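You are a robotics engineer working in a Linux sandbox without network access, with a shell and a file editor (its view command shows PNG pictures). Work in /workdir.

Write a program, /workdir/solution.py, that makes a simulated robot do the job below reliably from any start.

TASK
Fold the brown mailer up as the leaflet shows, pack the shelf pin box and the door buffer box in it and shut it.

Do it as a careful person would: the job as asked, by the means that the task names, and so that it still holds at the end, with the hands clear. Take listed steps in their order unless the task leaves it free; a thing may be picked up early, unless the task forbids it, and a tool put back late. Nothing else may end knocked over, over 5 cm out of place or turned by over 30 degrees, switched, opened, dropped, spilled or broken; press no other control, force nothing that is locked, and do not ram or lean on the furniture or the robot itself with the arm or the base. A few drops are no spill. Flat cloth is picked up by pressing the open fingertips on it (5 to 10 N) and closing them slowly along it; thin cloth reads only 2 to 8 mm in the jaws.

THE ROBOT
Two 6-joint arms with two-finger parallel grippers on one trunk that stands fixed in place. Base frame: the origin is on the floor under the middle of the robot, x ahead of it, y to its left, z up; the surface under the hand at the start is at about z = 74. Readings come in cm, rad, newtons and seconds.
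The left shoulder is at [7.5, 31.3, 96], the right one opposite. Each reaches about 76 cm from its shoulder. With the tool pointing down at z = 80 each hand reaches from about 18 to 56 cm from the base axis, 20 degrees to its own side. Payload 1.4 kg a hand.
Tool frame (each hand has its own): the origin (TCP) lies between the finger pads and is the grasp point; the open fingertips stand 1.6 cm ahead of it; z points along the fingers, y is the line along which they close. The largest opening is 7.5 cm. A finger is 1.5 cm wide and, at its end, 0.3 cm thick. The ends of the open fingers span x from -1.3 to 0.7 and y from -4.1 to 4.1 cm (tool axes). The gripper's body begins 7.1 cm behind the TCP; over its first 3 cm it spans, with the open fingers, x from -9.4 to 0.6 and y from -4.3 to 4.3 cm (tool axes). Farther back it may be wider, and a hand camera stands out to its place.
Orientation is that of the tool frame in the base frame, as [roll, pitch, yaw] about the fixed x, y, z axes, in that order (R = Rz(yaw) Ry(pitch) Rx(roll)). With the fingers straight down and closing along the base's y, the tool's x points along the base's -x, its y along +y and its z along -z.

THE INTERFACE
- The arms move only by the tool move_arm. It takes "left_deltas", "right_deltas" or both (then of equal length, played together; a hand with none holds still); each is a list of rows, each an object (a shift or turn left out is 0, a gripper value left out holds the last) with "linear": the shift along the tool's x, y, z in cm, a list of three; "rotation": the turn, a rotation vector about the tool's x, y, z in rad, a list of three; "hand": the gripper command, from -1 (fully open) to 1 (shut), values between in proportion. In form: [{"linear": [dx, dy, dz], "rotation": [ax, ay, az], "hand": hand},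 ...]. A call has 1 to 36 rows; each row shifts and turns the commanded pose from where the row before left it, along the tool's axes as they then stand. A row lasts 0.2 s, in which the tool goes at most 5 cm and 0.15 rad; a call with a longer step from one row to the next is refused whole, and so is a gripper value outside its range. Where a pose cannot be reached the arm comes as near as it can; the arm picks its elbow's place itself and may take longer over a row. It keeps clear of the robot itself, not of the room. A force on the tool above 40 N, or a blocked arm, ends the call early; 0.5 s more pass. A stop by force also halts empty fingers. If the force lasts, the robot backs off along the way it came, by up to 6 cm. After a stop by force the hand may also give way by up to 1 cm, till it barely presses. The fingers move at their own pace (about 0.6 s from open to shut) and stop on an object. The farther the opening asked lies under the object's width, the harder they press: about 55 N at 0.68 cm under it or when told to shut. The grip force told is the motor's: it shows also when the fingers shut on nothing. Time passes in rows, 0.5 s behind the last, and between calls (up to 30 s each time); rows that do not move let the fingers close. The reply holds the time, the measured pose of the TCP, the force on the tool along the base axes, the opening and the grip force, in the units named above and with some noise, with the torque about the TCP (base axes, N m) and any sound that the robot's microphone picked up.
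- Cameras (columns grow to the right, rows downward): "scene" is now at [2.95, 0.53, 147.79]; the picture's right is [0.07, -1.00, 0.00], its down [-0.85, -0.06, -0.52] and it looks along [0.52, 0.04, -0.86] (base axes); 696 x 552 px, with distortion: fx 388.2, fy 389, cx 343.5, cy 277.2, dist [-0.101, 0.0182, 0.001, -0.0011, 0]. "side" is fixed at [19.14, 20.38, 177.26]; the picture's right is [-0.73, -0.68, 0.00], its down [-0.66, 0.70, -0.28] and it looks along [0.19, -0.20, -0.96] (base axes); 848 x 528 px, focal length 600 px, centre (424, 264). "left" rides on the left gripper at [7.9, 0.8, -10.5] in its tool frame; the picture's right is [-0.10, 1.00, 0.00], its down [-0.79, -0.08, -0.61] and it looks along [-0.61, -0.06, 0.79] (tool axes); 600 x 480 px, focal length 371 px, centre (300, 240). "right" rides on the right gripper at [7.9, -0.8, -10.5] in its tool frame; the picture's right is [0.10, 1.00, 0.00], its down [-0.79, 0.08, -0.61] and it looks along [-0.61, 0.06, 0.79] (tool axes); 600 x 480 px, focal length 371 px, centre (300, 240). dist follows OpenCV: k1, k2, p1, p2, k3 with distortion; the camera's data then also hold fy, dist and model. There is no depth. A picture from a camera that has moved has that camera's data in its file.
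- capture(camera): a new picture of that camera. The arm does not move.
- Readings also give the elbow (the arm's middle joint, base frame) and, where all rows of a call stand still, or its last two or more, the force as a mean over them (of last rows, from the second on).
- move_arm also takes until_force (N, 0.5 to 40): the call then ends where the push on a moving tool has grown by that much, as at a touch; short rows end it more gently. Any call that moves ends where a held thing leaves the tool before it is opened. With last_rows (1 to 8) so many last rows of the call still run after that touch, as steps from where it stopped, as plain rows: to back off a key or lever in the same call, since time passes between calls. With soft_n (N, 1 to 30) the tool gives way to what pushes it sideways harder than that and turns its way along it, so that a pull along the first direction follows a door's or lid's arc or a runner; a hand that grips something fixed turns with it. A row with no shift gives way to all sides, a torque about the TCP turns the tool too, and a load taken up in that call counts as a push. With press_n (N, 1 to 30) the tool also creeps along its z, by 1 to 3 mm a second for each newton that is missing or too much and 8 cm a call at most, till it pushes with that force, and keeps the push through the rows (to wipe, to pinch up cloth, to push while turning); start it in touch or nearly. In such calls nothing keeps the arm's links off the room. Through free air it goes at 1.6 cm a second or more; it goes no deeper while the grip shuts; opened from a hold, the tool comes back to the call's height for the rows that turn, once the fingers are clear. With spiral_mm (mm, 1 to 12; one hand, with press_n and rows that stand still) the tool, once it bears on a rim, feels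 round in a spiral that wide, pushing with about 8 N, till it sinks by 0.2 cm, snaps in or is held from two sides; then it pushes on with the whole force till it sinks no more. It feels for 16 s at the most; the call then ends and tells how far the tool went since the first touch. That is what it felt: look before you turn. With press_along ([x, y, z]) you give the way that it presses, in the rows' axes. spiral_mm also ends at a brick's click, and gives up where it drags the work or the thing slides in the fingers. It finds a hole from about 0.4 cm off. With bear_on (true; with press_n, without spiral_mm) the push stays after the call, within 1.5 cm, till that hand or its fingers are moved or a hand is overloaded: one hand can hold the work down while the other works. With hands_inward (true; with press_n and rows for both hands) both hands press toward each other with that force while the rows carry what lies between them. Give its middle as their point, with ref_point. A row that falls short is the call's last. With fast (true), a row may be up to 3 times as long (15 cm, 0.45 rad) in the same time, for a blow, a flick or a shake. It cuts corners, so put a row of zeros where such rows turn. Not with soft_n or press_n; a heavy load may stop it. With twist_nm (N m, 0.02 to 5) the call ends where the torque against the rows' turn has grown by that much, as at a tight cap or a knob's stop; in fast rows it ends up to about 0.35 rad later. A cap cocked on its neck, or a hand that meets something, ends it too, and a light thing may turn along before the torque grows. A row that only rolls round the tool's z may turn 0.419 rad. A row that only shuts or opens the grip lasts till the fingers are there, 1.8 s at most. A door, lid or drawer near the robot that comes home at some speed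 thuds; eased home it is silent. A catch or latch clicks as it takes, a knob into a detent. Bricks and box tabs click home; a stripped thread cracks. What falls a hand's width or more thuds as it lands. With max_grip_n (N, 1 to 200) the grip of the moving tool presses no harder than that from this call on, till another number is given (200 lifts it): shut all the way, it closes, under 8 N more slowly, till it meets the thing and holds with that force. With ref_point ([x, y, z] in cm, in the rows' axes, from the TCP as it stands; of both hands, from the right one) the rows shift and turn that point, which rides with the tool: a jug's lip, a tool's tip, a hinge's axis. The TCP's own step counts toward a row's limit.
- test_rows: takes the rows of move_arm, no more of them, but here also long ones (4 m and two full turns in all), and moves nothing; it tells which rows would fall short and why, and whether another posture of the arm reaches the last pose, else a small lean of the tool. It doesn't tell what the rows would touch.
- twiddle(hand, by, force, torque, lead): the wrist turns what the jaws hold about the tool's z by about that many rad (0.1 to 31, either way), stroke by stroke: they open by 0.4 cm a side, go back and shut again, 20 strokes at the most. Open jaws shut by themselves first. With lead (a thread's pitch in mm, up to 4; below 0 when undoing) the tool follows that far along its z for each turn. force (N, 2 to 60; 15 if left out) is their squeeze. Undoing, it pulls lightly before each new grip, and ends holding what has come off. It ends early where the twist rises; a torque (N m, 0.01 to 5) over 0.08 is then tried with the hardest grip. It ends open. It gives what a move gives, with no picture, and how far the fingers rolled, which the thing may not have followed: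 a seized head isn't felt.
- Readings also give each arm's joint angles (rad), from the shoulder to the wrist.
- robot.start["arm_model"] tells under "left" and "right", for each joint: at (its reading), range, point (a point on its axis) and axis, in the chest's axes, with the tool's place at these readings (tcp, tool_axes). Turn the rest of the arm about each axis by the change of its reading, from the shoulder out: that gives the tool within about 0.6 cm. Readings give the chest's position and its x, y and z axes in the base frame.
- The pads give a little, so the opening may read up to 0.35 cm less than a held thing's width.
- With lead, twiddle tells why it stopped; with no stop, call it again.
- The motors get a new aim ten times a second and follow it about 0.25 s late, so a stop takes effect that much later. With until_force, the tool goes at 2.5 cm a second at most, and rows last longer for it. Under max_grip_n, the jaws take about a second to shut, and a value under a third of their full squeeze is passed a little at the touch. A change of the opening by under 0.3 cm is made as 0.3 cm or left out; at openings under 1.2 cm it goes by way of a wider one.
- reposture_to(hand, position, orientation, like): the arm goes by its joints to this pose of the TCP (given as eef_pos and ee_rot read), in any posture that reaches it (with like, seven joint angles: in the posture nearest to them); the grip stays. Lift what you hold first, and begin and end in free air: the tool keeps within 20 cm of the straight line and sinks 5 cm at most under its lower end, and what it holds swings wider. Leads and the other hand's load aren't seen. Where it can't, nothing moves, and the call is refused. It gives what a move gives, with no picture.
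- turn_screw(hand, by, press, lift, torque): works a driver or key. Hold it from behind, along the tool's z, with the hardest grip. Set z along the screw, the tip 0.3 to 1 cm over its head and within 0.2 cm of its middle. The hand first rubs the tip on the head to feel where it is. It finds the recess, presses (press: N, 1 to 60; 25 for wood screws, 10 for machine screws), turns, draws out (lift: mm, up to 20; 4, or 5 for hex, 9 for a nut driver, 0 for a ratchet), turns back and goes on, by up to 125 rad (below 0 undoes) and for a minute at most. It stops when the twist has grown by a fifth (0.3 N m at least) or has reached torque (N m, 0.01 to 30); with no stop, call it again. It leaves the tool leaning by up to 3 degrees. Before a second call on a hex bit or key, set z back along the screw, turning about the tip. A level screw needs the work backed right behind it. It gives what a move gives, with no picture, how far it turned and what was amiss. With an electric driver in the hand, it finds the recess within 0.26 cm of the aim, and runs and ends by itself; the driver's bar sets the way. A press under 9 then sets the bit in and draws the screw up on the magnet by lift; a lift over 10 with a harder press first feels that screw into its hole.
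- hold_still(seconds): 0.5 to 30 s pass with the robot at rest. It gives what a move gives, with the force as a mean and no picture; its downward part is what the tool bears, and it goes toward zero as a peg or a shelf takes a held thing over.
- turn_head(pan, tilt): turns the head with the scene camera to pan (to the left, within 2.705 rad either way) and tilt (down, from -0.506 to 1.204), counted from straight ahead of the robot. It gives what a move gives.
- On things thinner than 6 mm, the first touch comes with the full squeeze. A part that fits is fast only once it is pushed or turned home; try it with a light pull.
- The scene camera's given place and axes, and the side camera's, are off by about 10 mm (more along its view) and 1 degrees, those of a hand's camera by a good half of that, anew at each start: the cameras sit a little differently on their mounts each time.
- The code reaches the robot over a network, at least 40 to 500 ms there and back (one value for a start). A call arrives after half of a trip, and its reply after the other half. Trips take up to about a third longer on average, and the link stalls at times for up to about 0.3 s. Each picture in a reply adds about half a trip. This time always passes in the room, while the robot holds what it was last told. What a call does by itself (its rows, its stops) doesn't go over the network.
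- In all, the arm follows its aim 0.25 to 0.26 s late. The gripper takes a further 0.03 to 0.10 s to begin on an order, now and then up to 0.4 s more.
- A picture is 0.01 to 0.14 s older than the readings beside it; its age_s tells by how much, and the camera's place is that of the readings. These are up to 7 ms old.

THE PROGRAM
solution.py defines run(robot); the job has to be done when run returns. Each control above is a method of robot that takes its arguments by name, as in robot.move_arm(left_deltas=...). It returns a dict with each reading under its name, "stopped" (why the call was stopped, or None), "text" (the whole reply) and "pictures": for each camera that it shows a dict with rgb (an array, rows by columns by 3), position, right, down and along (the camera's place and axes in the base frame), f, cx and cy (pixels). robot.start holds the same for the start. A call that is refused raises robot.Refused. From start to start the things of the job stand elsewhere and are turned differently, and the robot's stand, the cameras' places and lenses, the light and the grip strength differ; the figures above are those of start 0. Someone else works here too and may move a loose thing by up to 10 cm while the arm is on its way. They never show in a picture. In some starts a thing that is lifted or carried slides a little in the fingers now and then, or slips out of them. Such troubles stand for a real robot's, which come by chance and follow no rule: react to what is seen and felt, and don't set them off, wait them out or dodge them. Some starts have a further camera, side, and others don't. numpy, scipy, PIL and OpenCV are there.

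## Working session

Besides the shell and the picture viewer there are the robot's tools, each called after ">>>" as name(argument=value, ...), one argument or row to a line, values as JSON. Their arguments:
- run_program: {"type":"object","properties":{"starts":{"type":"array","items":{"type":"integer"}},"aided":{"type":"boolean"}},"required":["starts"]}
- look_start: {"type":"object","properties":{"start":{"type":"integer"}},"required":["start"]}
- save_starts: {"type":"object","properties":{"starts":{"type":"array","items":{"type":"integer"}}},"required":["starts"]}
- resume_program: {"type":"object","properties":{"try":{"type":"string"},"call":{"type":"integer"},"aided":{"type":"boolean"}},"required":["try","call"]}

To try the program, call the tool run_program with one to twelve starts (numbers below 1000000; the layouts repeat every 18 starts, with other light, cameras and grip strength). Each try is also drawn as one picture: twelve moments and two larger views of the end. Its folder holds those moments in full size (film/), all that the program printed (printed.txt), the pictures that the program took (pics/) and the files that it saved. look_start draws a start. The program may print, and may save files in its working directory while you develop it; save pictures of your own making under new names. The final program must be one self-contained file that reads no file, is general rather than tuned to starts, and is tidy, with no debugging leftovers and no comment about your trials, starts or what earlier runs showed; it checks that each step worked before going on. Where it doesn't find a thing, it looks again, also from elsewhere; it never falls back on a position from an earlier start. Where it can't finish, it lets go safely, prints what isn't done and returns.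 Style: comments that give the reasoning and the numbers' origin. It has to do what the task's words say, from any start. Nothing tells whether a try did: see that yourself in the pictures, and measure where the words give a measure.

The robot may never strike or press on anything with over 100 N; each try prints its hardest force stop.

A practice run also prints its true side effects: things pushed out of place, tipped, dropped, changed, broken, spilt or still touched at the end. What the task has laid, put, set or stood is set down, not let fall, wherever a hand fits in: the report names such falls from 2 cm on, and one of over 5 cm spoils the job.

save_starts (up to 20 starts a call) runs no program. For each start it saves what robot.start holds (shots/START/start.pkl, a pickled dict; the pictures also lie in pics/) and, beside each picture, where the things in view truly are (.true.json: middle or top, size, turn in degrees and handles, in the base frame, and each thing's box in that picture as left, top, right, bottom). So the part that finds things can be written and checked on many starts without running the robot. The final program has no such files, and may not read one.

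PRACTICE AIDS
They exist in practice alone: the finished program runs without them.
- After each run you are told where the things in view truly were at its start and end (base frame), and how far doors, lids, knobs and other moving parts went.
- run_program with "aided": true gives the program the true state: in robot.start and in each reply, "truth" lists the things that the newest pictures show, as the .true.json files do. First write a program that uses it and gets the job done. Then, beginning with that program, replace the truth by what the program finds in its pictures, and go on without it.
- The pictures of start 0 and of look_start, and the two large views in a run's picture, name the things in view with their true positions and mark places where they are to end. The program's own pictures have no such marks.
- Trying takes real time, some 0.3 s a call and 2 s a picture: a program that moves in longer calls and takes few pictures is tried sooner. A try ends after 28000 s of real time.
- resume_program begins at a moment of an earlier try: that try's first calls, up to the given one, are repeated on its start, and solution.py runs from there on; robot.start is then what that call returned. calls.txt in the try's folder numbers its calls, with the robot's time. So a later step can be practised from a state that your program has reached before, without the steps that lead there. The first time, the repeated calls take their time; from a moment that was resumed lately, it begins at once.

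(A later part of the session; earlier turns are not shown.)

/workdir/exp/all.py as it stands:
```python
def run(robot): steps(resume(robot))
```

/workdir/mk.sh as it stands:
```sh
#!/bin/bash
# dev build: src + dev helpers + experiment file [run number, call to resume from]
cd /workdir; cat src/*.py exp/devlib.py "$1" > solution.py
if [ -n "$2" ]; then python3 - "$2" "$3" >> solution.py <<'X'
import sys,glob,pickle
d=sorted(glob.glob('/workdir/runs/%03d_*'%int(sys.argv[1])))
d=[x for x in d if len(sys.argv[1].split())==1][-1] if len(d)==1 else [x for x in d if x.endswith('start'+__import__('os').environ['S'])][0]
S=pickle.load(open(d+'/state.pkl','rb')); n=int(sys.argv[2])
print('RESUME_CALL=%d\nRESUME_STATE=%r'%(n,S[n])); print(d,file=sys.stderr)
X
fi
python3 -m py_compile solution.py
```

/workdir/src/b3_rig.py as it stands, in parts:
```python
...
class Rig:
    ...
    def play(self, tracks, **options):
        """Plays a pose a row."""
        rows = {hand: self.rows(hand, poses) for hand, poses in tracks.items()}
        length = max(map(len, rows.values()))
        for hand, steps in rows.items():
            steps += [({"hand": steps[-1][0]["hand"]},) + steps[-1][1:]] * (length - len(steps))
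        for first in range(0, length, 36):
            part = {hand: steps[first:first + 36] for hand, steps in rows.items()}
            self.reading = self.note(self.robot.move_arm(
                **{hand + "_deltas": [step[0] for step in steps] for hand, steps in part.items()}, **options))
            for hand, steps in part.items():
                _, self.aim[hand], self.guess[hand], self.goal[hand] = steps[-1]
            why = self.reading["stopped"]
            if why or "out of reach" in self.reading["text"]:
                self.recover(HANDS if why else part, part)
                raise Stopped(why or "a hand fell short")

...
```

>>> run_program(
  starts=[731727,264405,216851,902495,666644,200646,324035,474940,169702,126253,225836,110706],
)

```text
start 731727: the program ran to its end; ended at 999 s after 368 calls; force stops 0; side effects: none; picture: runs/107_start731727/film.png
truly, at the start (base frame, cm): brown mailer middle [26.9, 11.8, 74.1], turned -107.0 degrees; shelf pin box middle [42.6, 38.3, 74.9], turned 132.0 degrees; brown mailer inside top [27.3, 11.7, 74.3], turned -107.0 degrees; door buffer box middle [53.5, -11.9, 74.9], turned -132.0 degrees; brown mailer left inner wall middle [32.9, 31.8, 74.1], turned to 0.0 degrees (shut 90.0, open 0.0); brown mailer left wall top middle [32.0, 28.6, 74.1], turned to 0.0 degrees (shut 90.0, open 0.0); brown mailer left outer wall middle [31.0, 25.2, 74.1], turned to 0.0 degrees (shut 90.0, open 0.0); brown mailer left back ear middle [40.1, 21.9, 74.1], turned to 0.0 degrees (shut 90.0, open 0.0); brown mailer left front ear middle [21.5, 27.5, 74.1], turned to -0.0 degrees (shut 90.0, open 0.0); brown mailer left lid wing middle [49.2, 17.7, 74.1], turned to 0.0 degrees (shut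 90.0, open 0.0); brown mailer back wall middle [36.3, 9.0, 74.1], turned to -0.0 degrees (shut 90.0, open 0.0); brown mailer front wall middle [17.6, 14.6, 74.1], turned to 0.0 degrees (shut 90.0, open 0.0); brown mailer lid middle [45.5, 6.2, 74.1], turned to -0.0 degrees (shut 90.0, open 0.0); brown mailer right inner wall middle [20.9, -8.2, 74.1], turned to 0.0 degrees (shut 90.0, open 0.0); brown mailer tuck flap middle [54.4, 3.5, 74.1], turned to -0.0 degrees (shut 90.0, open 0.0); brown mailer right wall top middle [21.9, -4.9, 74.1], turned to 0.0 degrees (shut 90.0, open 0.0)
truly, at the end (base frame, cm): brown mailer middle [42.0, 1.2, 74.1], turned -85.0 degrees; shelf pin box middle [42.0, 5.1, 75.2], turned -176.0 degrees; brown mailer inside top [42.4, 1.3, 74.3], turned -85.0 degrees; door buffer box middle [42.8, -2.9, 75.2], turned -175.0 degrees; brown mailer left wall top middle [41.1, 11.7, 80.4], turned to 91.1 degrees (shut 90.0, open 0.0); brown mailer left front ear middle [37.4, 11.4, 77.2], turned to 89.6 degrees (shut 90.0, open 0.0)
truly, parts that move: brown mailer left inner wall turns from 90 (shut) to 0 (open) degrees: 0 at the start, 0 to 109.1 on the way, 88.2 at the end; brown mailer left wall top turns from 90 (shut) to 0 (open) degrees: 0 at the start, -0.1 to 99 on the way, 91.1 at the end; brown mailer left outer wall turns from 90 (shut) to 0 (open) degrees: 0 at the start, 0 to 90.4 on the way, 89.6 at the end; brown mailer left back ear turns from 90 (shut) to 0 (open) degrees: 0 at the start, -19.3 to 161.5 on the way, 89.6 at the end; brown mailer left front ear turns from 90 (shut) to 0 (open) degrees: -0 at the start, -20.8 to 157.8 on the way, 89.6 at the end; brown mailer left lid wing turns from 90 (shut) to 0 (open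) degrees: 0 at the start, 0 to 166.2 on the way, 91.4 at the end; brown mailer back wall turns from 90 (shut) to 0 (open) degrees: -0 at the start, -0 to 143.2 on the way, 91.1 at the end; brown mailer front wall turns from 90 (shut) to 0 (open) degrees: 0 at the start, 0 to 143.8 on the way, 89.2 at the end
The mailer is folded, packed and shut.

start 264405: the program ran to its end; ended at 1025 s after 385 calls; force stops 1, the hardest at 40 N; side effects: none; picture: runs/107_start264405/film.png
truly, at the start (base frame, cm): brown mailer middle [44.5, 13.1, 74.1], turned -78.0 degrees; shelf pin box middle [53.0, 47.8, 74.9], turned 116.0 degrees; brown mailer inside top [44.9, 13.2, 74.3], turned -78.0 degrees; door buffer box middle [44.9, -29.7, 74.9], turned -117.0 degrees; brown mailer left inner wall middle [40.2, 33.6, 74.1], turned to 0.0 degrees (shut 90.0, open 0.0); brown mailer left wall top middle [40.9, 30.2, 74.1], turned to 0.0 degrees (shut 90.0, open 0.0); brown mailer left front ear middle [32.3, 24.3, 74.1], turned to -0.0 degrees (shut 90.0, open 0.0); brown mailer left outer wall middle [41.6, 26.8, 74.1], turned to 0.0 degrees (shut 90.0, open 0.0); brown mailer left back ear middle [51.2, 28.3, 74.1], turned to 0.0 degrees (shut 90.0, open 0.0); brown mailer right inner wall middle [48.9, -7.4, 74.1], turned to 0.0 degrees (shut 90.0, open 0.0)
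truly, at the end (base frame, cm): brown mailer middle [43.1, 0.6, 74.1], turned -89.0 degrees; shelf pin box middle [43.3, 4.7, 75.2], turned 180.0 degrees; brown mailer inside top [43.5, 0.6, 74.3], turned -89.0 degrees; door buffer box middle [43.8, -3.8, 75.2], turned -179.0 degrees; brown mailer left wall top middle [43.0, 11.2, 80.4], turned to 91.0 degrees (shut 90.0, open 0.0); brown mailer left front ear middle [39.3, 11.1, 77.2], turned to 89.6 degrees (shut 90.0, open 0.0)
truly, parts that move: brown mailer left inner wall turns from 90 (shut) to 0 (open) degrees: 0 at the start, 0 to 109.2 on the way, 88.3 at the end; brown mailer left wall top turns from 90 (shut) to 0 (open) degrees: 0 at the start, -0.1 to 98.7 on the way, 91 at the end; brown mailer left front ear turns from 90 (shut) to 0 (open) degrees: -0 at the start, -20.1 to 158.1 on the way, 89.6 at the end; brown mailer left outer wall turns from 90 (shut) to 0 (open) degrees: 0 at the start, 0 to 90.4 on the way, 89.6 at the end; brown mailer left back ear turns from 90 (shut) to 0 (open) degrees: 0 at the start, -19.6 to 156.4 on the way, 89.6 at the end; brown mailer right inner wall turns from 90 (shut) to 0 (open) degrees: 0 at the start, 0 to 109 on the way, 89.9 at the end; brown mailer front wall turns from 90 (shut) to 0 (open) degrees: 0 at the start, 0 to 143.6 on the way, 89.2 at the end; brown mailer back wall turns from 90 (shut) to 0 (open) degrees: -0 at the start, -0 to 143.4 on the way, 91.2 at the end
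Trouble while trying to fold up the back wall: stopped in row 5 (right hand): the force on the tool passed its limit at 40 N (the readings are from after the stop); the commanded pose is now the measured one
The mailer is folded, packed and shut.

start 216851: the program ran to its end; ended at 978 s after 367 calls; force stops 0; side effects: none; picture: runs/107_start216851/film.png
truly, at the start (base frame, cm): brown mailer middle [35.8, 5.3, 74.1], turned -87.0 degrees; shelf pin box middle [39.7, 41.1, 74.9], turned -25.0 degrees; brown mailer inside top [36.2, 5.3, 74.3], turned -87.0 degrees; door buffer box middle [41.5, -30.8, 74.9], turned -19.0 degrees; brown mailer left front ear middle [25.5, 18.3, 74.1], turned to -0.0 degrees (shut 90.0, open 0.0); brown mailer left outer wall middle [35.1, 19.3, 74.1], turned to 0.0 degrees (shut 90.0, open 0.0); brown mailer left wall top middle [35.0, 22.7, 74.1], turned to 0.0 degrees (shut 90.0, open 0.0); brown mailer front wall middle [26.0, 4.8, 74.1], turned to 0.0 degrees (shut 90.0, open 0.0); brown mailer right front ear middle [26.7, -8.6, 74.1], turned to -0.0 degrees (shut 90.0, open 0.0); brown mailer right wall top middle [36.6, -12.2, 74.1], turned to 0.0 degrees (shut 90.0, open 0.0); brown mailer right outer wall middle [36.4, -8.7, 74.1], turned to 0.0 degrees (shut 90.0, open 0.0); brown mailer right inner wall middle [36.7, -15.6, 74.1], turned to 0.0 degrees (shut 90.0, open 0.0); brown mailer left inner wall middle [34.8, 26.2, 74.1], turned to 0.0 degrees (shut 90.0, open 0.0); brown mailer left back ear middle [44.8, 19.2, 74.1], turned to 0.0 degrees (shut 90.0, open 0.0); brown mailer right back ear middle [46.0, -7.8, 74.1], turned to 0.0 degrees (shut 90.0, open 0.0); brown mailer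 back wall middle [45.6, 5.7, 74.1], turned to -0.0 degrees (shut 90.0, open 0.0)
truly, at the end (base frame, cm): brown mailer middle [41.0, 1.2, 74.1], turned -88.0 degrees; shelf pin box middle [41.6, 5.4, 75.2], turned 2.0 degrees; brown mailer inside top [41.4, 1.2, 74.3], turned -88.0 degrees; door buffer box middle [41.5, -3.6, 75.2], turned 1.0 degrees; brown mailer left wall top middle [40.5, 11.7, 80.5], turned to 90.1 degrees (shut 90.0, open 0.0)
truly, parts that move: brown mailer left front ear turns from 90 (shut) to 0 (open) degrees: -0 at the start, -20.3 to 156.7 on the way, 89.6 at the end; brown mailer left outer wall turns from 90 (shut) to 0 (open) degrees: 0 at the start, 0 to 90.4 on the way, 89.6 at the end; brown mailer left wall top turns from 90 (shut) to 0 (open) degrees: 0 at the start, -0.1 to 99.3 on the way, 90.1 at the end; brown mailer front wall turns from 90 (shut) to 0 (open) degrees: 0 at the start, 0 to 143.6 on the way, 89.4 at the end; brown mailer right front ear turns from 90 (shut) to 0 (open) degrees: -0 at the start, -20.3 to 150.8 on the way, 89.6 at the end; brown mailer right wall top turns from 90 (shut) to 0 (open) degrees: 0 at the start, -0.1 to 98.3 on the way, 89.6 at the end; brown mailer right outer wall turns from 90 (shut) to 0 (open) degrees: 0 at the start, 0 to 90.4 on the way, 89.6 at the end; brown mailer right inner wall turns from 90 (shut) to 0 (open) degrees: 0 at the start, 0 to 103.9 on the way, 89.8 at the end
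The mailer is folded, packed and shut.

start 902495: the program ran to its end; ended at 1006 s after 369 calls; force stops 0; side effects: none; picture: runs/107_start902495/film.png
truly, at the start (base frame, cm): brown mailer middle [33.2, -1.3, 74.1], turned -87.0 degrees; shelf pin box middle [29.4, 31.2, 74.9], turned 13.0 degrees; brown mailer inside top [33.6, -1.2, 74.3], turned -87.0 degrees; door buffer box middle [28.2, -37.7, 74.9], turned 40.0 degrees; brown mailer right outer wall middle [34.1, -15.2, 74.1], turned to 0.0 degrees (shut 90.0, open 0.0); brown mailer right wall top middle [34.3, -18.7, 74.1], turned to 0.0 degrees (shut 90.0, open 0.0); brown mailer right front ear middle [24.4, -15.3, 74.1], turned to -0.0 degrees (shut 90.0, open 0.0); brown mailer right inner wall middle [34.5, -22.1, 74.1], turned to 0.0 degrees (shut 90.0, open 0.0); brown mailer left outer wall middle [32.4, 12.7, 74.1], turned to 0.0 degrees (shut 90.0, open 0.0); brown mailer left wall top middle [32.2, 16.2, 74.1], turned to 0.0 degrees (shut 90.0, open 0.0); brown mailer left inner wall middle [32.0, 19.6, 74.1], turned to 0.0 degrees (shut 90.0, open 0.0); brown mailer right back ear middle [43.7, -14.1, 74.1], turned to 0.0 degrees (shut 90.0, open 0.0); brown mailer left front ear middle [22.8, 11.6, 74.1], turned to -0.0 degrees (shut 90.0, open 0.0); brown mailer front wall middle [23.5, -1.8, 74.1], turned to 0.0 degrees (shut 90.0, open 0.0); brown mailer left back ear middle [42.1, 12.8, 74.1], turned to 0.0 degrees (shut 90.0, open 0.0); brown mailer back wall middle [43.0, -0.7, 74.1], turned to -0.0 degrees (shut 90.0, open 0.0)
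truly, at the end (base frame, cm): brown mailer middle [43.1, 0.3, 74.1], turned -86.0 degrees; shelf pin box middle [43.0, 4.2, 75.2], turned 4.0 degrees; brown mailer inside top [43.5, 0.3, 74.3], turned -86.0 degrees; door buffer box middle [43.5, -4.2, 75.2], turned 4.0 degrees
truly, parts that move: brown mailer right outer wall turns from 90 (shut) to 0 (open) degrees: 0 at the start, 0 to 90.4 on the way, 89.6 at the end; brown mailer right wall top turns from 90 (shut) to 0 (open) degrees: 0 at the start, -0.1 to 99 on the way, 88.5 at the end; brown mailer right front ear turns from 90 (shut) to 0 (open) degrees: -0 at the start, -22 to 148.5 on the way, 89.6 at the end; brown mailer right inner wall turns from 90 (shut) to 0 (open) degrees: 0 at the start, 0 to 110.1 on the way, 90.8 at the end; brown mailer left outer wall turns from 90 (shut) to 0 (open) degrees: 0 at the start, 0 to 90.4 on the way, 89.6 at the end; brown mailer left wall top turns from 90 (shut) to 0 (open) degrees: 0 at the start, -0.1 to 98.9 on the way, 93.5 at the end; brown mailer left inner wall turns from 90 (shut) to 0 (open) degrees: 0 at the start, 0 to 109.1 on the way, 85.9 at the end; brown mailer right back ear turns from 90 (shut) to 0 (open) degrees: 0 at the start, -14.5 to 150.4 on the way, 89.6 at the end
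The mailer is folded, packed and shut.

start 666644: the program ran to its end; ended at 1023 s after 384 calls; force stops 0; side effects: none; picture: runs/107_start666644/film.png
truly, at the start (base frame, cm): brown mailer middle [44.7, -1.2, 74.1], turned -120.0 degrees; shelf pin box middle [39.1, 25.2, 74.9], turned -150.0 degrees; brown mailer inside top [45.0, -1.4, 74.3], turned -120.0 degrees; door buffer box middle [52.2, -43.8, 74.9], turned -13.0 degrees; brown mailer right inner wall middle [34.1, -19.2, 74.1], turned to 0.0 degrees (shut 90.0, open 0.0); brown mailer right wall top middle [35.8, -16.2, 74.1], turned to 0.0 degrees (shut 90.0, open 0.0); brown mailer right front ear middle [29.5, -7.9, 74.1], turned to -0.0 degrees (shut 90.0, open 0.0); brown mailer right outer wall middle [37.6, -13.2, 74.1], turned to 0.0 degrees (shut 90.0, open 0.0); brown mailer right back ear middle [46.2, -17.7, 74.1], turned to 0.0 degrees (shut 90.0, open 0.0); brown mailer front wall middle [36.2, 3.8, 74.1], turned to 0.0 degrees (shut 90.0, open 0.0); brown mailer back wall middle [53.1, -6.2, 74.1], turned to -0.0 degrees (shut 90.0, open 0.0); brown mailer right lid wing middle [55.4, -21.5, 74.1], turned to 0.0 degrees (shut 90.0, open 0.0); brown mailer left front ear middle [43.2, 15.4, 74.1], turned to -0.0 degrees (shut 90.0, open 0.0); brown mailer lid middle [61.4, -11.0, 74.1], turned to -0.0 degrees (shut 90.0, open 0.0); brown mailer left outer wall middle [51.8, 10.9, 74.1], turned to 0.0 degrees (shut 90.0, open 0.0)
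truly, at the end (base frame, cm): brown mailer middle [43.7, -0.5, 74.1], turned -86.0 degrees; shelf pin box middle [44.2, 3.1, 75.2], turned -177.0 degrees; brown mailer inside top [44.1, -0.5, 74.3], turned -86.0 degrees; door buffer box middle [44.5, -4.8, 75.2], turned 4.0 degrees
truly, parts that move: brown mailer right inner wall turns from 90 (shut) to 0 (open) degrees: 0 at the start, 0 to 109 on the way, 89.5 at the end; brown mailer right wall top turns from 90 (shut) to 0 (open) degrees: 0 at the start, -0.1 to 98.8 on the way, 89.8 at the end; brown mailer right front ear turns from 90 (shut) to 0 (open) degrees: -0 at the start, -25.5 to 148.6 on the way, 89.6 at the end; brown mailer right outer wall turns from 90 (shut) to 0 (open) degrees: 0 at the start, 0 to 90.4 on the way, 89.6 at the end; brown mailer right back ear turns from 90 (shut) to 0 (open) degrees: 0 at the start, -13.5 to 150.4 on the way, 89.6 at the end; brown mailer front wall turns from 90 (shut) to 0 (open) degrees: 0 at the start, 0 to 145.5 on the way, 89.3 at the end; brown mailer back wall turns from 90 (shut) to 0 (open) degrees: -0 at the start, -0 to 141.3 on the way, 91.1 at the end; brown mailer right lid wing turns from 90 (shut) to 0 (open) degrees: 0 at the start, 0 to 164.4 on the way, 90.3 at the end
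The mailer is folded, packed and shut.

start 200646: the program ran to its end; ended at 1113 s after 433 calls; force stops 0; side effects: none; picture: runs/107_start200646/film.png
truly, at the start (base frame, cm): brown mailer middle [31.7, 6.2, 74.1], turned -125.0 degrees; shelf pin box middle [38.4, 38.9, 74.9], turned 140.0 degrees; brown mailer inside top [32.0, 6.0, 74.3], turned -125.0 degrees; door buffer box middle [43.2, -28.3, 74.9], turned 30.0 degrees; brown mailer left outer wall middle [39.7, 17.7, 74.1], turned to 0.0 degrees (shut 90.0, open 0.0); brown mailer left front ear middle [31.5, 22.8, 74.1], turned to -0.0 degrees (shut 90.0, open 0.0); brown mailer left wall top middle [41.7, 20.5, 74.1], turned to 0.0 degrees (shut 90.0, open 0.0); brown mailer left inner wall middle [43.6, 23.3, 74.1], turned to 0.0 degrees (shut 90.0, open 0.0); brown mailer front wall middle [23.7, 11.8, 74.1], turned to 0.0 degrees (shut 90.0, open 0.0); brown mailer left back ear middle [47.3, 11.7, 74.1], turned to 0.0 degrees (shut 90.0, open 0.0); brown mailer right outer wall middle [23.7, -5.3, 74.1], turned to 0.0 degrees (shut 90.0, open 0.0); brown mailer right wall top middle [21.7, -8.2, 74.1], turned to 0.0 degrees (shut 90.0, open 0.0); brown mailer right back ear middle [31.9, -10.4, 74.1], turned to 0.0 degrees (shut 90.0, open 0.0); brown mailer right inner wall middle [19.7, -11.0, 74.1], turned to 0.0 degrees (shut 90.0, open 0.0); brown mailer back wall middle [39.7, 0.6, 74.1], turned to -0.0 degrees (shut 90.0, open 0.0); brown mailer right front ear middle [16.0, 0.6, 74.1], turned to -0.0 degrees (shut 90.0, open 0.0)
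truly, at the end (base frame, cm): brown mailer middle [28.5, -4.7, 74.1], turned -83.0 degrees; shelf pin box middle [29.5, -0.5, 75.2], turned -177.0 degrees; brown mailer inside top [28.9, -4.7, 74.3], turned -83.0 degrees; door buffer box middle [29.7, -9.5, 75.2], turned 6.0 degrees; brown mailer right lid wing middle [30.1, -14.2, 83.8], turned to 91.5 degrees (shut 90.0, open 0.0); brown mailer right wall top middle [29.8, -15.2, 80.4], turned to 91.0 degrees (shut 90.0, open 0.0); brown mailer right front ear middle [26.1, -15.6, 77.2], turned to 89.6 degrees (shut 90.0, open 0.0); brown mailer right outer wall middle [29.8, -15.5, 77.3], turned to 89.6 degrees (shut 90.0, open 0.0); brown mailer right inner wall middle [29.7, -14.8, 77.3], turned to 88.3 degrees (shut 90.0, open 0.0); brown mailer tuck flap middle [24.0, -5.3, 88.9], turned to 75.0 degrees (shut 90.0, open 0.0); brown mailer left lid wing middle [27.8, 4.9, 83.8], turned to 91.6 degrees (shut 90.0, open 0.0); brown mailer left wall top middle [27.2, 5.7, 80.4], turned to 90.8 degrees (shut 90.0, open 0.0)
truly, parts that move: brown mailer left outer wall turns from 90 (shut) to 0 (open) degrees: 0 at the start, 0 to 90.4 on the way, 89.6 at the end; brown mailer left front ear turns from 90 (shut) to 0 (open) degrees: -0 at the start, -22.4 to 159.5 on the way, 89.6 at the end; brown mailer left wall top turns from 90 (shut) to 0 (open) degrees: 0 at the start, -0.1 to 99.2 on the way, 90.8 at the end; brown mailer left inner wall turns from 90 (shut) to 0 (open) degrees: 0 at the start, 0 to 109 on the way, 88.6 at the end; brown mailer front wall turns from 90 (shut) to 0 (open) degrees: 0 at the start, 0 to 144.4 on the way, 90.2 at the end; brown mailer left back ear turns from 90 (shut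) to 0 (open) degrees: 0 at the start, -10.1 to 159.1 on the way, 89.6 at the end; brown mailer right outer wall turns from 90 (shut) to 0 (open) degrees: 0 at the start, 0 to 90.4 on the way, 89.6 at the end; brown mailer right wall top turns from 90 (shut) to 0 (open) degrees: 0 at the start, -0.1 to 99.3 on the way, 91 at the end
Trouble while trying to shut the lid: the tuck didn't get inside the front wall
Trouble while trying to shut the lid: stopped in row 6 (right hand): the held thing left the tool; the commanded pose is now the measured one
Trouble while trying to shut the lid: stopped in row 6 (right hand): the held thing left the tool; the commanded pose is now the measured one
Trouble while trying to shut the lid: stopped in row 6 (right hand): the held thing left the tool; the commanded pose is now the measured one
Not done: shut the lid

start 324035: the program ran to its end; ended at 1041 s after 394 calls; force stops 0; side effects: none; picture: runs/107_start324035/film.png
truly, at the start (base frame, cm): brown mailer middle [31.5, -2.2, 74.1], turned -59.0 degrees; shelf pin box middle [46.4, 26.7, 74.9], turned -2.0 degrees; brown mailer inside top [31.8, -2.0, 74.3], turned -59.0 degrees; door buffer box middle [64.1, -38.9, 74.9], turned -102.0 degrees; brown mailer left outer wall middle [24.3, 9.9, 74.1], turned to 0.0 degrees (shut 90.0, open 0.0); brown mailer left wall top middle [22.5, 12.9, 74.1], turned to 0.0 degrees (shut 90.0, open 0.0); brown mailer left back ear middle [32.9, 14.3, 74.1], turned to 0.0 degrees (shut 90.0, open 0.0); brown mailer left front ear middle [16.3, 4.5, 74.1], turned to -0.0 degrees (shut 90.0, open 0.0); brown mailer left inner wall middle [20.8, 15.8, 74.1], turned to 0.0 degrees (shut 90.0, open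 0.0); brown mailer back wall middle [39.9, 2.8, 74.1], turned to -0.0 degrees (shut 90.0, open 0.0); brown mailer front wall middle [23.0, -7.2, 74.1], turned to 0.0 degrees (shut 90.0, open 0.0); brown mailer left lid wing middle [42.2, 18.2, 74.1], turned to 0.0 degrees (shut 90.0, open 0.0); brown mailer lid middle [48.2, 7.7, 74.1], turned to -0.0 degrees (shut 90.0, open 0.0); brown mailer right outer wall middle [38.6, -14.2, 74.1], turned to 0.0 degrees (shut 90.0, open 0.0); brown mailer right back ear middle [46.6, -8.9, 74.1], turned to 0.0 degrees (shut 90.0, open 0.0); brown mailer right front ear middle [30.0, -18.7, 74.1], turned to -0.0 degrees (shut 90.0, open 0.0)
truly, at the end (base frame, cm): brown mailer middle [42.9, 0.0, 74.1], turned -86.0 degrees; shelf pin box middle [43.0, 3.9, 75.2], turned 3.0 degrees; brown mailer inside top [43.3, 0.1, 74.3], turned -86.0 degrees; door buffer box middle [43.4, -4.0, 75.2], turned 3.0 degrees; brown mailer left wall top middle [42.3, 10.5, 80.4], turned to 91.5 degrees (shut 90.0, open 0.0)
truly, parts that move: brown mailer left outer wall turns from 90 (shut) to 0 (open) degrees: 0 at the start, 0 to 90.4 on the way, 89.6 at the end; brown mailer left wall top turns from 90 (shut) to 0 (open) degrees: 0 at the start, -0.1 to 99 on the way, 91.5 at the end; brown mailer left back ear turns from 90 (shut) to 0 (open) degrees: 0 at the start, -8.5 to 155.5 on the way, 89.6 at the end; brown mailer left front ear turns from 90 (shut) to 0 (open) degrees: -0 at the start, -21.8 to 157 on the way, 89.6 at the end; brown mailer left inner wall turns from 90 (shut) to 0 (open) degrees: 0 at the start, 0 to 109.7 on the way, 87.9 at the end; brown mailer back wall turns from 90 (shut) to 0 (open) degrees: -0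 at the start, -0 to 138.9 on the way, 91.1 at the end; brown mailer front wall turns from 90 (shut) to 0 (open) degrees: 0 at the start, 0 to 144.2 on the way, 89.3 at the end; brown mailer left lid wing turns from 90 (shut) to 0 (open) degrees: 0 at the start, 0 to 165.3 on the way, 91.6 at the end
The mailer is folded, packed and shut.

start 474940: the program ran to its end; ended at 1039 s after 377 calls; force stops 0; side effects: none; picture: runs/107_start474940/film.png
truly, at the start (base frame, cm): brown mailer middle [42.7, 14.4, 74.1], turned -114.0 degrees; shelf pin box middle [60.9, 42.1, 74.9], turned 161.0 degrees; brown mailer inside top [43.1, 14.3, 74.3], turned -114.0 degrees; door buffer box middle [36.4, -20.1, 74.9], turned 111.0 degrees; brown mailer right inner wall middle [34.2, -4.7, 74.1], turned to 0.0 degrees (shut 90.0, open 0.0); brown mailer right wall top middle [35.6, -1.5, 74.1], turned to 0.0 degrees (shut 90.0, open 0.0); brown mailer right front ear middle [28.4, 6.1, 74.1], turned to -0.0 degrees (shut 90.0, open 0.0); brown mailer right outer wall middle [37.0, 1.6, 74.1], turned to 0.0 degrees (shut 90.0, open 0.0); brown mailer right back ear middle [46.1, -1.8, 74.1], turned to 0.0 degrees (shut 90.0, open 0.0); brown mailer front wall middle [33.8, 18.4, 74.1], turned to 0.0 degrees (shut 90.0, open 0.0); brown mailer back wall middle [51.7, 10.4, 74.1], turned to -0.0 degrees (shut 90.0, open 0.0); brown mailer right lid wing middle [55.7, -4.6, 74.1], turned to 0.0 degrees (shut 90.0, open 0.0); brown mailer left front ear middle [39.4, 30.7, 74.1], turned to -0.0 degrees (shut 90.0, open 0.0); brown mailer lid middle [60.5, 6.5, 74.1], turned to -0.0 degrees (shut 90.0, open 0.0); brown mailer left outer wall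 middle [48.4, 27.2, 74.1], turned to 0.0 degrees (shut 90.0, open 0.0); brown mailer left inner wall middle [51.2, 33.5, 74.1], turned to 0.0 degrees (shut 90.0, open 0.0)
truly, at the end (base frame, cm): brown mailer middle [40.2, 0.4, 74.1], turned -85.0 degrees; shelf pin box middle [40.4, 4.1, 75.2], turned -175.0 degrees; door buffer box middle [40.7, -4.1, 75.2], turned -175.0 degrees; brown mailer left wall top middle [39.3, 10.9, 80.4], turned to 93.5 degrees (shut 90.0, open 0.0); brown mailer left front ear middle [35.6, 10.6, 77.2], turned to 89.6 degrees (shut 90.0, open 0.0)
truly, parts that move: brown mailer right inner wall turns from 90 (shut) to 0 (open) degrees: 0 at the start, 0 to 109.7 on the way, 90.4 at the end; brown mailer right wall top turns from 90 (shut) to 0 (open) degrees: 0 at the start, -0.1 to 97.9 on the way, 89 at the end; brown mailer right front ear turns from 90 (shut) to 0 (open) degrees: -0 at the start, -20.7 to 149.4 on the way, 89.6 at the end; brown mailer right outer wall turns from 90 (shut) to 0 (open) degrees: 0 at the start, 0 to 90.4 on the way, 89.6 at the end; brown mailer right back ear turns from 90 (shut) to 0 (open) degrees: 0 at the start, -17.6 to 149.4 on the way, 89.6 at the end; brown mailer front wall turns from 90 (shut) to 0 (open) degrees: 0 at the start, 0 to 143.8 on the way, 89.2 at the end; brown mailer back wall turns from 90 (shut) to 0 (open) degrees: -0 at the start, -0 to 142.6 on the way, 91.1 at the end; brown mailer right lid wing turns from 90 (shut) to 0 (open) degrees: 0 at the start, 0 to 166.8 on the way, 91.1 at the end
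The mailer is folded, packed and shut.

start 169702: the program ran to its end; ended at 1022 s after 367 calls; force stops 0; side effects: none; picture: runs/107_start169702/film.png
truly, at the start (base frame, cm): brown mailer middle [35.1, -3.2, 74.1], turned -76.0 degrees; shelf pin box middle [34.5, 32.6, 74.9], turned -167.0 degrees; brown mailer inside top [35.5, -3.1, 74.3], turned -76.0 degrees; door buffer box middle [50.1, -38.7, 74.9], turned -131.0 degrees; brown mailer left outer wall middle [31.8, 10.4, 74.1], turned to 0.0 degrees (shut 90.0, open 0.0); brown mailer left wall top middle [31.0, 13.8, 74.1], turned to 0.0 degrees (shut 90.0, open 0.0); brown mailer left inner wall middle [30.2, 17.1, 74.1], turned to 0.0 degrees (shut 90.0, open 0.0); brown mailer left front ear middle [22.6, 7.6, 74.1], turned to -0.0 degrees (shut 90.0, open 0.0); brown mailer left back ear middle [41.4, 12.1, 74.1], turned to 0.0 degrees (shut 90.0, open 0.0); brown mailer front wall middle [25.6, -5.5, 74.1], turned to 0.0 degrees (shut 90.0, open 0.0); brown mailer back wall middle [44.7, -0.9, 74.1], turned to -0.0 degrees (shut 90.0, open 0.0); brown mailer left lid wing middle [51.3, 13.1, 74.1], turned to 0.0 degrees (shut 90.0, open 0.0); brown mailer lid middle [54.0, 1.3, 74.1], turned to -0.0 degrees (shut 90.0, open 0.0); brown mailer right outer wall middle [38.4, -16.8, 74.1], turned to 0.0 degrees (shut 90.0, open 0.0); brown mailer right front ear middle [28.9, -18.6, 74.1], turned to -0.0 degrees (shut 90.0, open 0.0); brown mailer right back ear middle [47.7, -14.1, 74.1], turned to 0.0 degrees (shut 90.0, open 0.0)
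truly, at the end (base frame, cm): brown mailer middle [41.0, 0.3, 74.1], turned -88.0 degrees; shelf pin box middle [41.5, 4.0, 75.2], turned -179.0 degrees; brown mailer inside top [41.4, 0.3, 74.3], turned -88.0 degrees; door buffer box middle [41.6, -4.2, 75.2], turned -177.0 degrees; brown mailer left wall top middle [40.6, 10.8, 80.4], turned to 92.5 degrees (shut 90.0, open 0.0)
truly, parts that move: brown mailer left outer wall turns from 90 (shut) to 0 (open) degrees: 0 at the start, 0 to 90.4 on the way, 89.6 at the end; brown mailer left wall top turns from 90 (shut) to 0 (open) degrees: 0 at the start, -0.1 to 98.8 on the way, 92.5 at the end; brown mailer left inner wall turns from 90 (shut) to 0 (open) degrees: 0 at the start, 0 to 105.1 on the way, 86.8 at the end; brown mailer left front ear turns from 90 (shut) to 0 (open) degrees: -0 at the start, -26.4 to 157.6 on the way, 89.6 at the end; brown mailer left back ear turns from 90 (shut) to 0 (open) degrees: 0 at the start, -14 to 159.2 on the way, 89.6 at the end; brown mailer front wall turns from 90 (shut) to 0 (open) degrees: 0 at the start, 0 to 145.8 on the way, 89.3 at the end; brown mailer back wall turns from 90 (shut) to 0 (open) degrees: -0 at the start, -0 to 141.6 on the way, 91.1 at the end; brown mailer left lid wing turns from 90 (shut) to 0 (open) degrees: 0 at the start, 0 to 165.3 on the way, 91.4 at the end
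The mailer is folded, packed and shut.

start 126253: the program ran to its end; ended at 1086 s after 400 calls; force stops 1, the hardest at 46 N; side effects: none; picture: runs/107_start126253/film.png
truly, at the start (base frame, cm): brown mailer middle [28.6, 3.6, 74.1], turned -65.0 degrees; shelf pin box middle [39.4, 36.8, 74.9], turned -160.0 degrees; brown mailer inside top [28.9, 3.8, 74.3], turned -65.0 degrees; door buffer box middle [43.1, -24.3, 74.9], turned 171.0 degrees; brown mailer left back ear middle [31.5, 19.9, 74.1], turned to 0.0 degrees (shut 90.0, open 0.0); brown mailer left lid wing middle [41.1, 22.9, 74.1], turned to 0.0 degrees (shut 90.0, open 0.0); brown mailer back wall middle [37.4, 7.8, 74.1], turned to -0.0 degrees (shut 90.0, open 0.0); brown mailer left outer wall middle [22.6, 16.3, 74.1], turned to 0.0 degrees (shut 90.0, open 0.0); brown mailer lid middle [46.1, 11.9, 74.1], turned to -0.0 degrees (shut 90.0, open 0.0); brown mailer left wall top middle [21.1, 19.4, 74.1], turned to 0.0 degrees (shut 90.0, open 0.0); brown mailer left inner wall middle [19.6, 22.5, 74.1], turned to 0.0 degrees (shut 90.0, open 0.0); brown mailer right front ear middle [25.6, -12.7, 74.1], turned to -0.0 degrees (shut 90.0, open 0.0); brown mailer front wall middle [19.7, -0.6, 74.1], turned to 0.0 degrees (shut 90.0, open 0.0); brown mailer right outer wall middle [34.5, -9.0, 74.1], turned to 0.0 degrees (shut 90.0, open 0.0); brown mailer right wall top middle [36.0, -12.2, 74.1], turned to 0.0 degrees (shut 90.0, open 0.0); brown mailer tuck flap middle [54.5, 15.9, 74.1], turned to -0.0 degrees (shut 90.0, open 0.0)
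truly, at the end (base frame, cm): brown mailer middle [40.7, -0.1, 74.1], turned -83.0 degrees; shelf pin box middle [40.4, 3.6, 75.2], turned -174.0 degrees; door buffer box middle [41.4, -4.1, 75.2], turned -174.0 degrees; brown mailer left wall top middle [39.4, 10.4, 80.4], turned to 93.6 degrees (shut 90.0, open 0.0); brown mailer right front ear middle [38.2, -11.0, 77.2], turned to 89.6 degrees (shut 90.0, open 0.0); brown mailer right wall top middle [41.9, -10.5, 80.4], turned to 91.3 degrees (shut 90.0, open 0.0)
truly, parts that move: brown mailer left back ear turns from 90 (shut) to 0 (open) degrees: 0 at the start, -12.9 to 155.5 on the way, 89.6 at the end; brown mailer left lid wing turns from 90 (shut) to 0 (open) degrees: 0 at the start, 0 to 165.7 on the way, 91.5 at the end; brown mailer back wall turns from 90 (shut) to 0 (open) degrees: -0 at the start, -0 to 141.1 on the way, 91.1 at the end; brown mailer left outer wall turns from 90 (shut) to 0 (open) degrees: 0 at the start, 0 to 90.4 on the way, 89.6 at the end; brown mailer lid turns from 90 (shut) to 0 (open) degrees: -0 at the start, -75.5 to 91 on the way, 91 at the end; brown mailer left wall top turns from 90 (shut) to 0 (open) degrees: 0 at the start, -0.1 to 99.3 on the way, 93.6 at the end; brown mailer left inner wall turns from 90 (shut) to 0 (open) degrees: 0 at the start, 0 to 110.1 on the way, 85.8 at the end; brown mailer right front ear turns from 90 (shut) to 0 (open) degrees: -0 at the start, -17.7 to 158.2 on the way, 89.6 at the end
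Trouble while trying to fold the left side over and click it home: stopped in row 28 (left hand): the force on the tool passed its limit at 46 N (the readings are from after the stop); the commanded pose is now the measured one
The mailer is folded, packed and shut.

start 225836: the program ran to its end; ended at 1079 s after 376 calls; force stops 0; side effects: none; picture: runs/107_start225836/film.png
truly, at the start (base frame, cm): brown mailer middle [41.6, 3.1, 74.1], turned -67.0 degrees; shelf pin box middle [49.6, 35.2, 74.9], turned 164.0 degrees; brown mailer inside top [41.9, 3.3, 74.3], turned -67.0 degrees; door buffer box middle [35.9, -30.4, 74.9], turned 176.0 degrees; brown mailer right front ear middle [37.9, -13.1, 74.1], turned to -0.0 degrees (shut 90.0, open 0.0); brown mailer front wall middle [32.6, -0.7, 74.1], turned to 0.0 degrees (shut 90.0, open 0.0); brown mailer right outer wall middle [47.0, -9.8, 74.1], turned to 0.0 degrees (shut 90.0, open 0.0); brown mailer right wall top middle [48.4, -13.0, 74.1], turned to 0.0 degrees (shut 90.0, open 0.0); brown mailer right inner wall middle [49.7, -16.1, 74.1], turned to 0.0 degrees (shut 90.0, open 0.0); brown mailer left front ear middle [27.4, 11.8, 74.1], turned to -0.0 degrees (shut 90.0, open 0.0); brown mailer right back ear middle [55.7, -5.5, 74.1], turned to 0.0 degrees (shut 90.0, open 0.0); brown mailer back wall middle [50.6, 7.0, 74.1], turned to -0.0 degrees (shut 90.0, open 0.0); brown mailer left outer wall middle [36.1, 16.0, 74.1], turned to 0.0 degrees (shut 90.0, open 0.0); brown mailer left wall top middle [34.8, 19.2, 74.1], turned to 0.0 degrees (shut 90.0, open 0.0); brown mailer left back ear middle [45.2, 19.3, 74.1], turned to 0.0 degrees (shut 90.0, open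 0.0); brown mailer left inner wall middle [33.4, 22.4, 74.1], turned to 0.0 degrees (shut 90.0, open 0.0)
truly, at the end (base frame, cm): brown mailer middle [41.5, 2.0, 74.1], turned -87.0 degrees; shelf pin box middle [41.6, 5.9, 75.2], turned -178.0 degrees; brown mailer inside top [41.9, 2.0, 74.3], turned -87.0 degrees; door buffer box middle [42.1, -2.1, 75.2], turned -177.0 degrees; brown mailer left wall top middle [41.0, 12.5, 80.4], turned to 90.8 degrees (shut 90.0, open 0.0); brown mailer left front ear middle [37.3, 12.3, 77.2], turned to 89.6 degrees (shut 90.0, open 0.0)
truly, parts that move: brown mailer right front ear turns from 90 (shut) to 0 (open) degrees: -0 at the start, -24 to 149.8 on the way, 89.6 at the end; brown mailer front wall turns from 90 (shut) to 0 (open) degrees: 0 at the start, 0 to 145 on the way, 89.3 at the end; brown mailer right outer wall turns from 90 (shut) to 0 (open) degrees: 0 at the start, 0 to 90.4 on the way, 89.6 at the end; brown mailer right wall top turns from 90 (shut) to 0 (open) degrees: 0 at the start, -0.1 to 98.7 on the way, 89.9 at the end; brown mailer right inner wall turns from 90 (shut) to 0 (open) degrees: 0 at the start, 0 to 110.1 on the way, 89.5 at the end; brown mailer left front ear turns from 90 (shut) to 0 (open) degrees: -0 at the start, -24 to 158.2 on the way, 89.6 at the end; brown mailer right back ear turns from 90 (shut) to 0 (open) degrees: 0 at the start, -17.3 to 150.6 on the way, 89.6 at the end; brown mailer back wall turns from 90 (shut) to 0 (open) degrees: -0 at the start, -0 to 142.6 on the way, 91.1 at the end
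The mailer is folded, packed and shut.

start 110706: the program ran to its end; ended at 1113 s after 419 calls; force stops 0; side effects: none; picture: runs/107_start110706/film.png
truly, at the start (base frame, cm): brown mailer middle [43.3, -4.9, 74.1], turned 108.0 degrees; shelf pin box middle [27.4, 28.9, 74.9], turned 1.0 degrees; brown mailer inside top [42.9, -5.0, 74.3], turned 108.0 degrees; door buffer box middle [62.9, -28.6, 74.9], turned -90.0 degrees; brown mailer right inner wall middle [36.8, 15.0, 74.1], turned to 0.0 degrees (shut 90.0, open 0.0); brown mailer right wall top middle [37.9, 11.7, 74.1], turned to 0.0 degrees (shut 90.0, open 0.0); brown mailer right back ear middle [29.9, 4.9, 74.1], turned to 0.0 degrees (shut 90.0, open 0.0); brown mailer right outer wall middle [39.0, 8.4, 74.1], turned to 0.0 degrees (shut 90.0, open 0.0); brown mailer right lid wing middle [20.9, 0.5, 74.1], turned to 0.0 degrees (shut 90.0, open 0.0); brown mailer right front ear middle [48.3, 10.9, 74.1], turned to -0.0 degrees (shut 90.0, open 0.0); brown mailer back wall middle [34.0, -7.9, 74.1], turned to -0.0 degrees (shut 90.0, open 0.0); brown mailer left lid wing middle [28.4, -22.4, 74.1], turned to 0.0 degrees (shut 90.0, open 0.0); brown mailer lid middle [24.8, -10.9, 74.1], turned to 0.0 degrees (shut 90.0, open 0.0); brown mailer front wall middle [52.6, -1.8, 74.1], turned to 0.0 degrees (shut 90.0, open 0.0); brown mailer left back ear middle [38.3, -20.7, 74.1], turned to 0.0 degrees (shut 90.0, open 0.0); brown mailer tuck flap middle [16.0, -13.8, 74.1], turned to -0.0 degrees (shut 90.0, open 0.0)
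truly, at the end (base frame, cm): brown mailer middle [42.8, -1.1, 74.1], turned -86.0 degrees; shelf pin box middle [43.1, 2.8, 75.2], turned 3.0 degrees; brown mailer inside top [43.2, -1.1, 74.3], turned -86.0 degrees; door buffer box middle [43.2, -6.0, 75.2], turned 3.0 degrees
truly, parts that move: brown mailer right inner wall turns from 90 (shut) to 0 (open) degrees: 0 at the start, 0 to 105.4 on the way, 90.3 at the end; brown mailer right wall top turns from 90 (shut) to 0 (open) degrees: 0 at the start, -0.1 to 98.1 on the way, 89.1 at the end; brown mailer right back ear turns from 90 (shut) to 0 (open) degrees: 0 at the start, -6.8 to 145.2 on the way, 89.6 at the end; brown mailer right outer wall turns from 90 (shut) to 0 (open) degrees: 0 at the start, 0 to 90.4 on the way, 89.6 at the end; brown mailer right lid wing turns from 90 (shut) to 0 (open) degrees: 0 at the start, 0 to 157.7 on the way, 89.1 at the end; brown mailer right front ear turns from 90 (shut) to 0 (open) degrees: -0 at the start, -23.1 to 146 on the way, 89.6 at the end; brown mailer back wall turns from 90 (shut) to 0 (open) degrees: -0 at the start, -0 to 138.1 on the way, 91.1 at the end; brown mailer left lid wing turns from 90 (shut) to 0 (open) degrees: 0 at the start, 0 to 167.4 on the way, 92 at the end
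The mailer is folded, packed and shut.
```

```bash
cd /workdir && d=runs/107_start200646; ls $d/pics | grep png | tail -24 | tr '\n' ' '; ls $d/film | tr '\n' ' '; python3 -c "
import cv2, numpy as np, glob
P=sorted(glob.glob('$d/pics/*scene.png'))[-12:]
ims=[]
for p in P:
    im=cv2.imread(p)[170:430,220:480]
    im=cv2.resize(im,None,fx=1.35,fy=1.35,interpolation=cv2.INTER_CUBIC)
    cv2.putText(im,p[-13:-10],(5,20),0,0.7,(0,255,255),2)
    ims.append(im)
cv2.imwrite('v/lid107.png',np.vstack([np.hstack(ims[i:i+4]) for i in (0,4,8)]))
"
```

```text
285_scene.png 287_left.png 300_scene.png 301_scene.png 302_scene.png 303_scene.png 305_right.png 318_scene.png 319_scene.png 342_scene.png 343_scene.png 365_scene.png 366_scene.png 383_scene.png 391_scene.png 394_right.png 404_scene.png 407_right.png 411_scene.png 414_right.png 433_scene.png 436_right.png 455_scene.png 458_right.png 00_0s.png 01_50s.png 02_124s.png 03_241s.png 04_389s.png 05_530s.png 06_667s.png 07_725s.png 08_789s.png 09_849s.png 10_979s.png 11_1113s.png 
```

View /workdir/v/lid107.png

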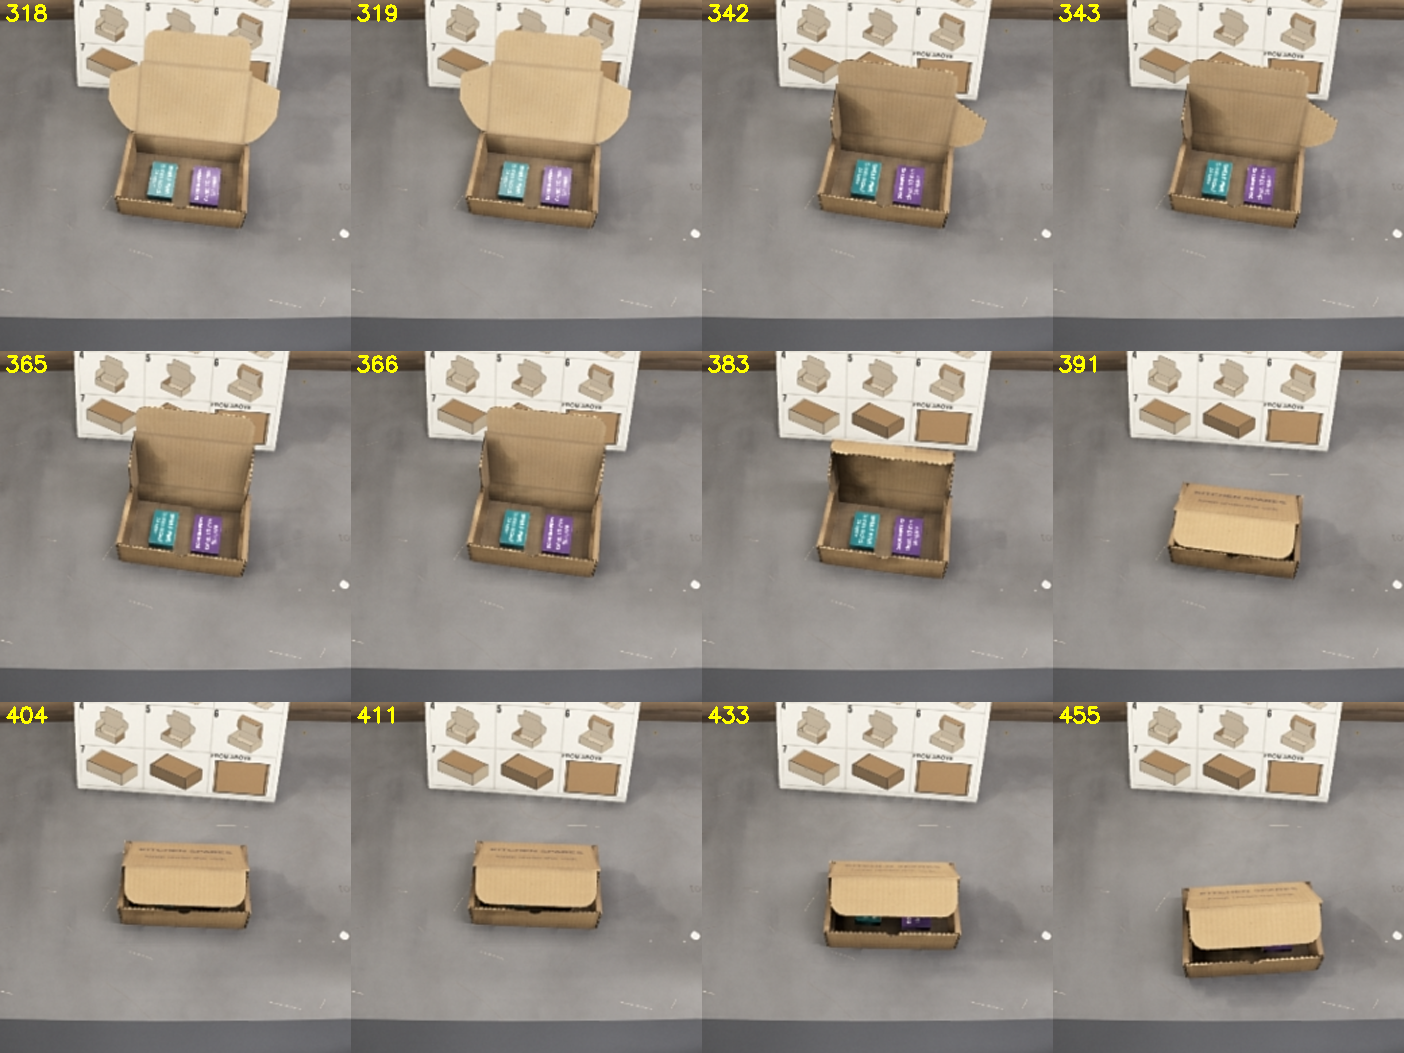

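```bash
cd /workdir && d=runs/107_start200646; sed -n '355,400p' $d/calls.txt | sed 's/ s / /; s/move_arm/m/' | tr '\n' ';'; python3 -c "
import cv2, numpy as np, glob
ims=[cv2.resize(cv2.imread('$d/pics/%s_right.png'%n),None,fx=.6,fy=.6) for n in (394,407,436,458)]
cv2.imwrite('v/lid107b.png',np.hstack(ims))
"; ./mk.sh exp/all.py
```

```text
355 952.8 m;356 959.9 m;357 961.3 m;358 963.2 m;359 965.1 m;360 968.9 m;361 969.0 capture;362 970.0 m;363 972.9 m;364 972.9 capture;365 974.9 m;366 975.9 m;367 978.9 m;368 979.0 capture;369 980.0 m;370 982.8 m;371 982.9 capture;372 985.5 m;373 989.1 m;374 992.9 m;375 994.9 m;376 1001.9 m;377 1003.3 m;378 1004.7 m;379 1006.4 m;380 1008.2 m;381 1009.4 m;382 1010.4 m;383 1014.0 m;384 1014.8 reposture_to;385 1016.6 m;386 1017.8 m;387 1018.8 m;388 1022.0 m;389 1022.8 reposture_to;390 1022.8 capture;391 1023.8 m;392 1026.6 m;393 1026.7 capture;394 1029.3 m;395 1032.7 m;396 1036.3 m;397 1038.5 m;398 1045.5 m;399 1047.1 m;400 1048.5 m;
```

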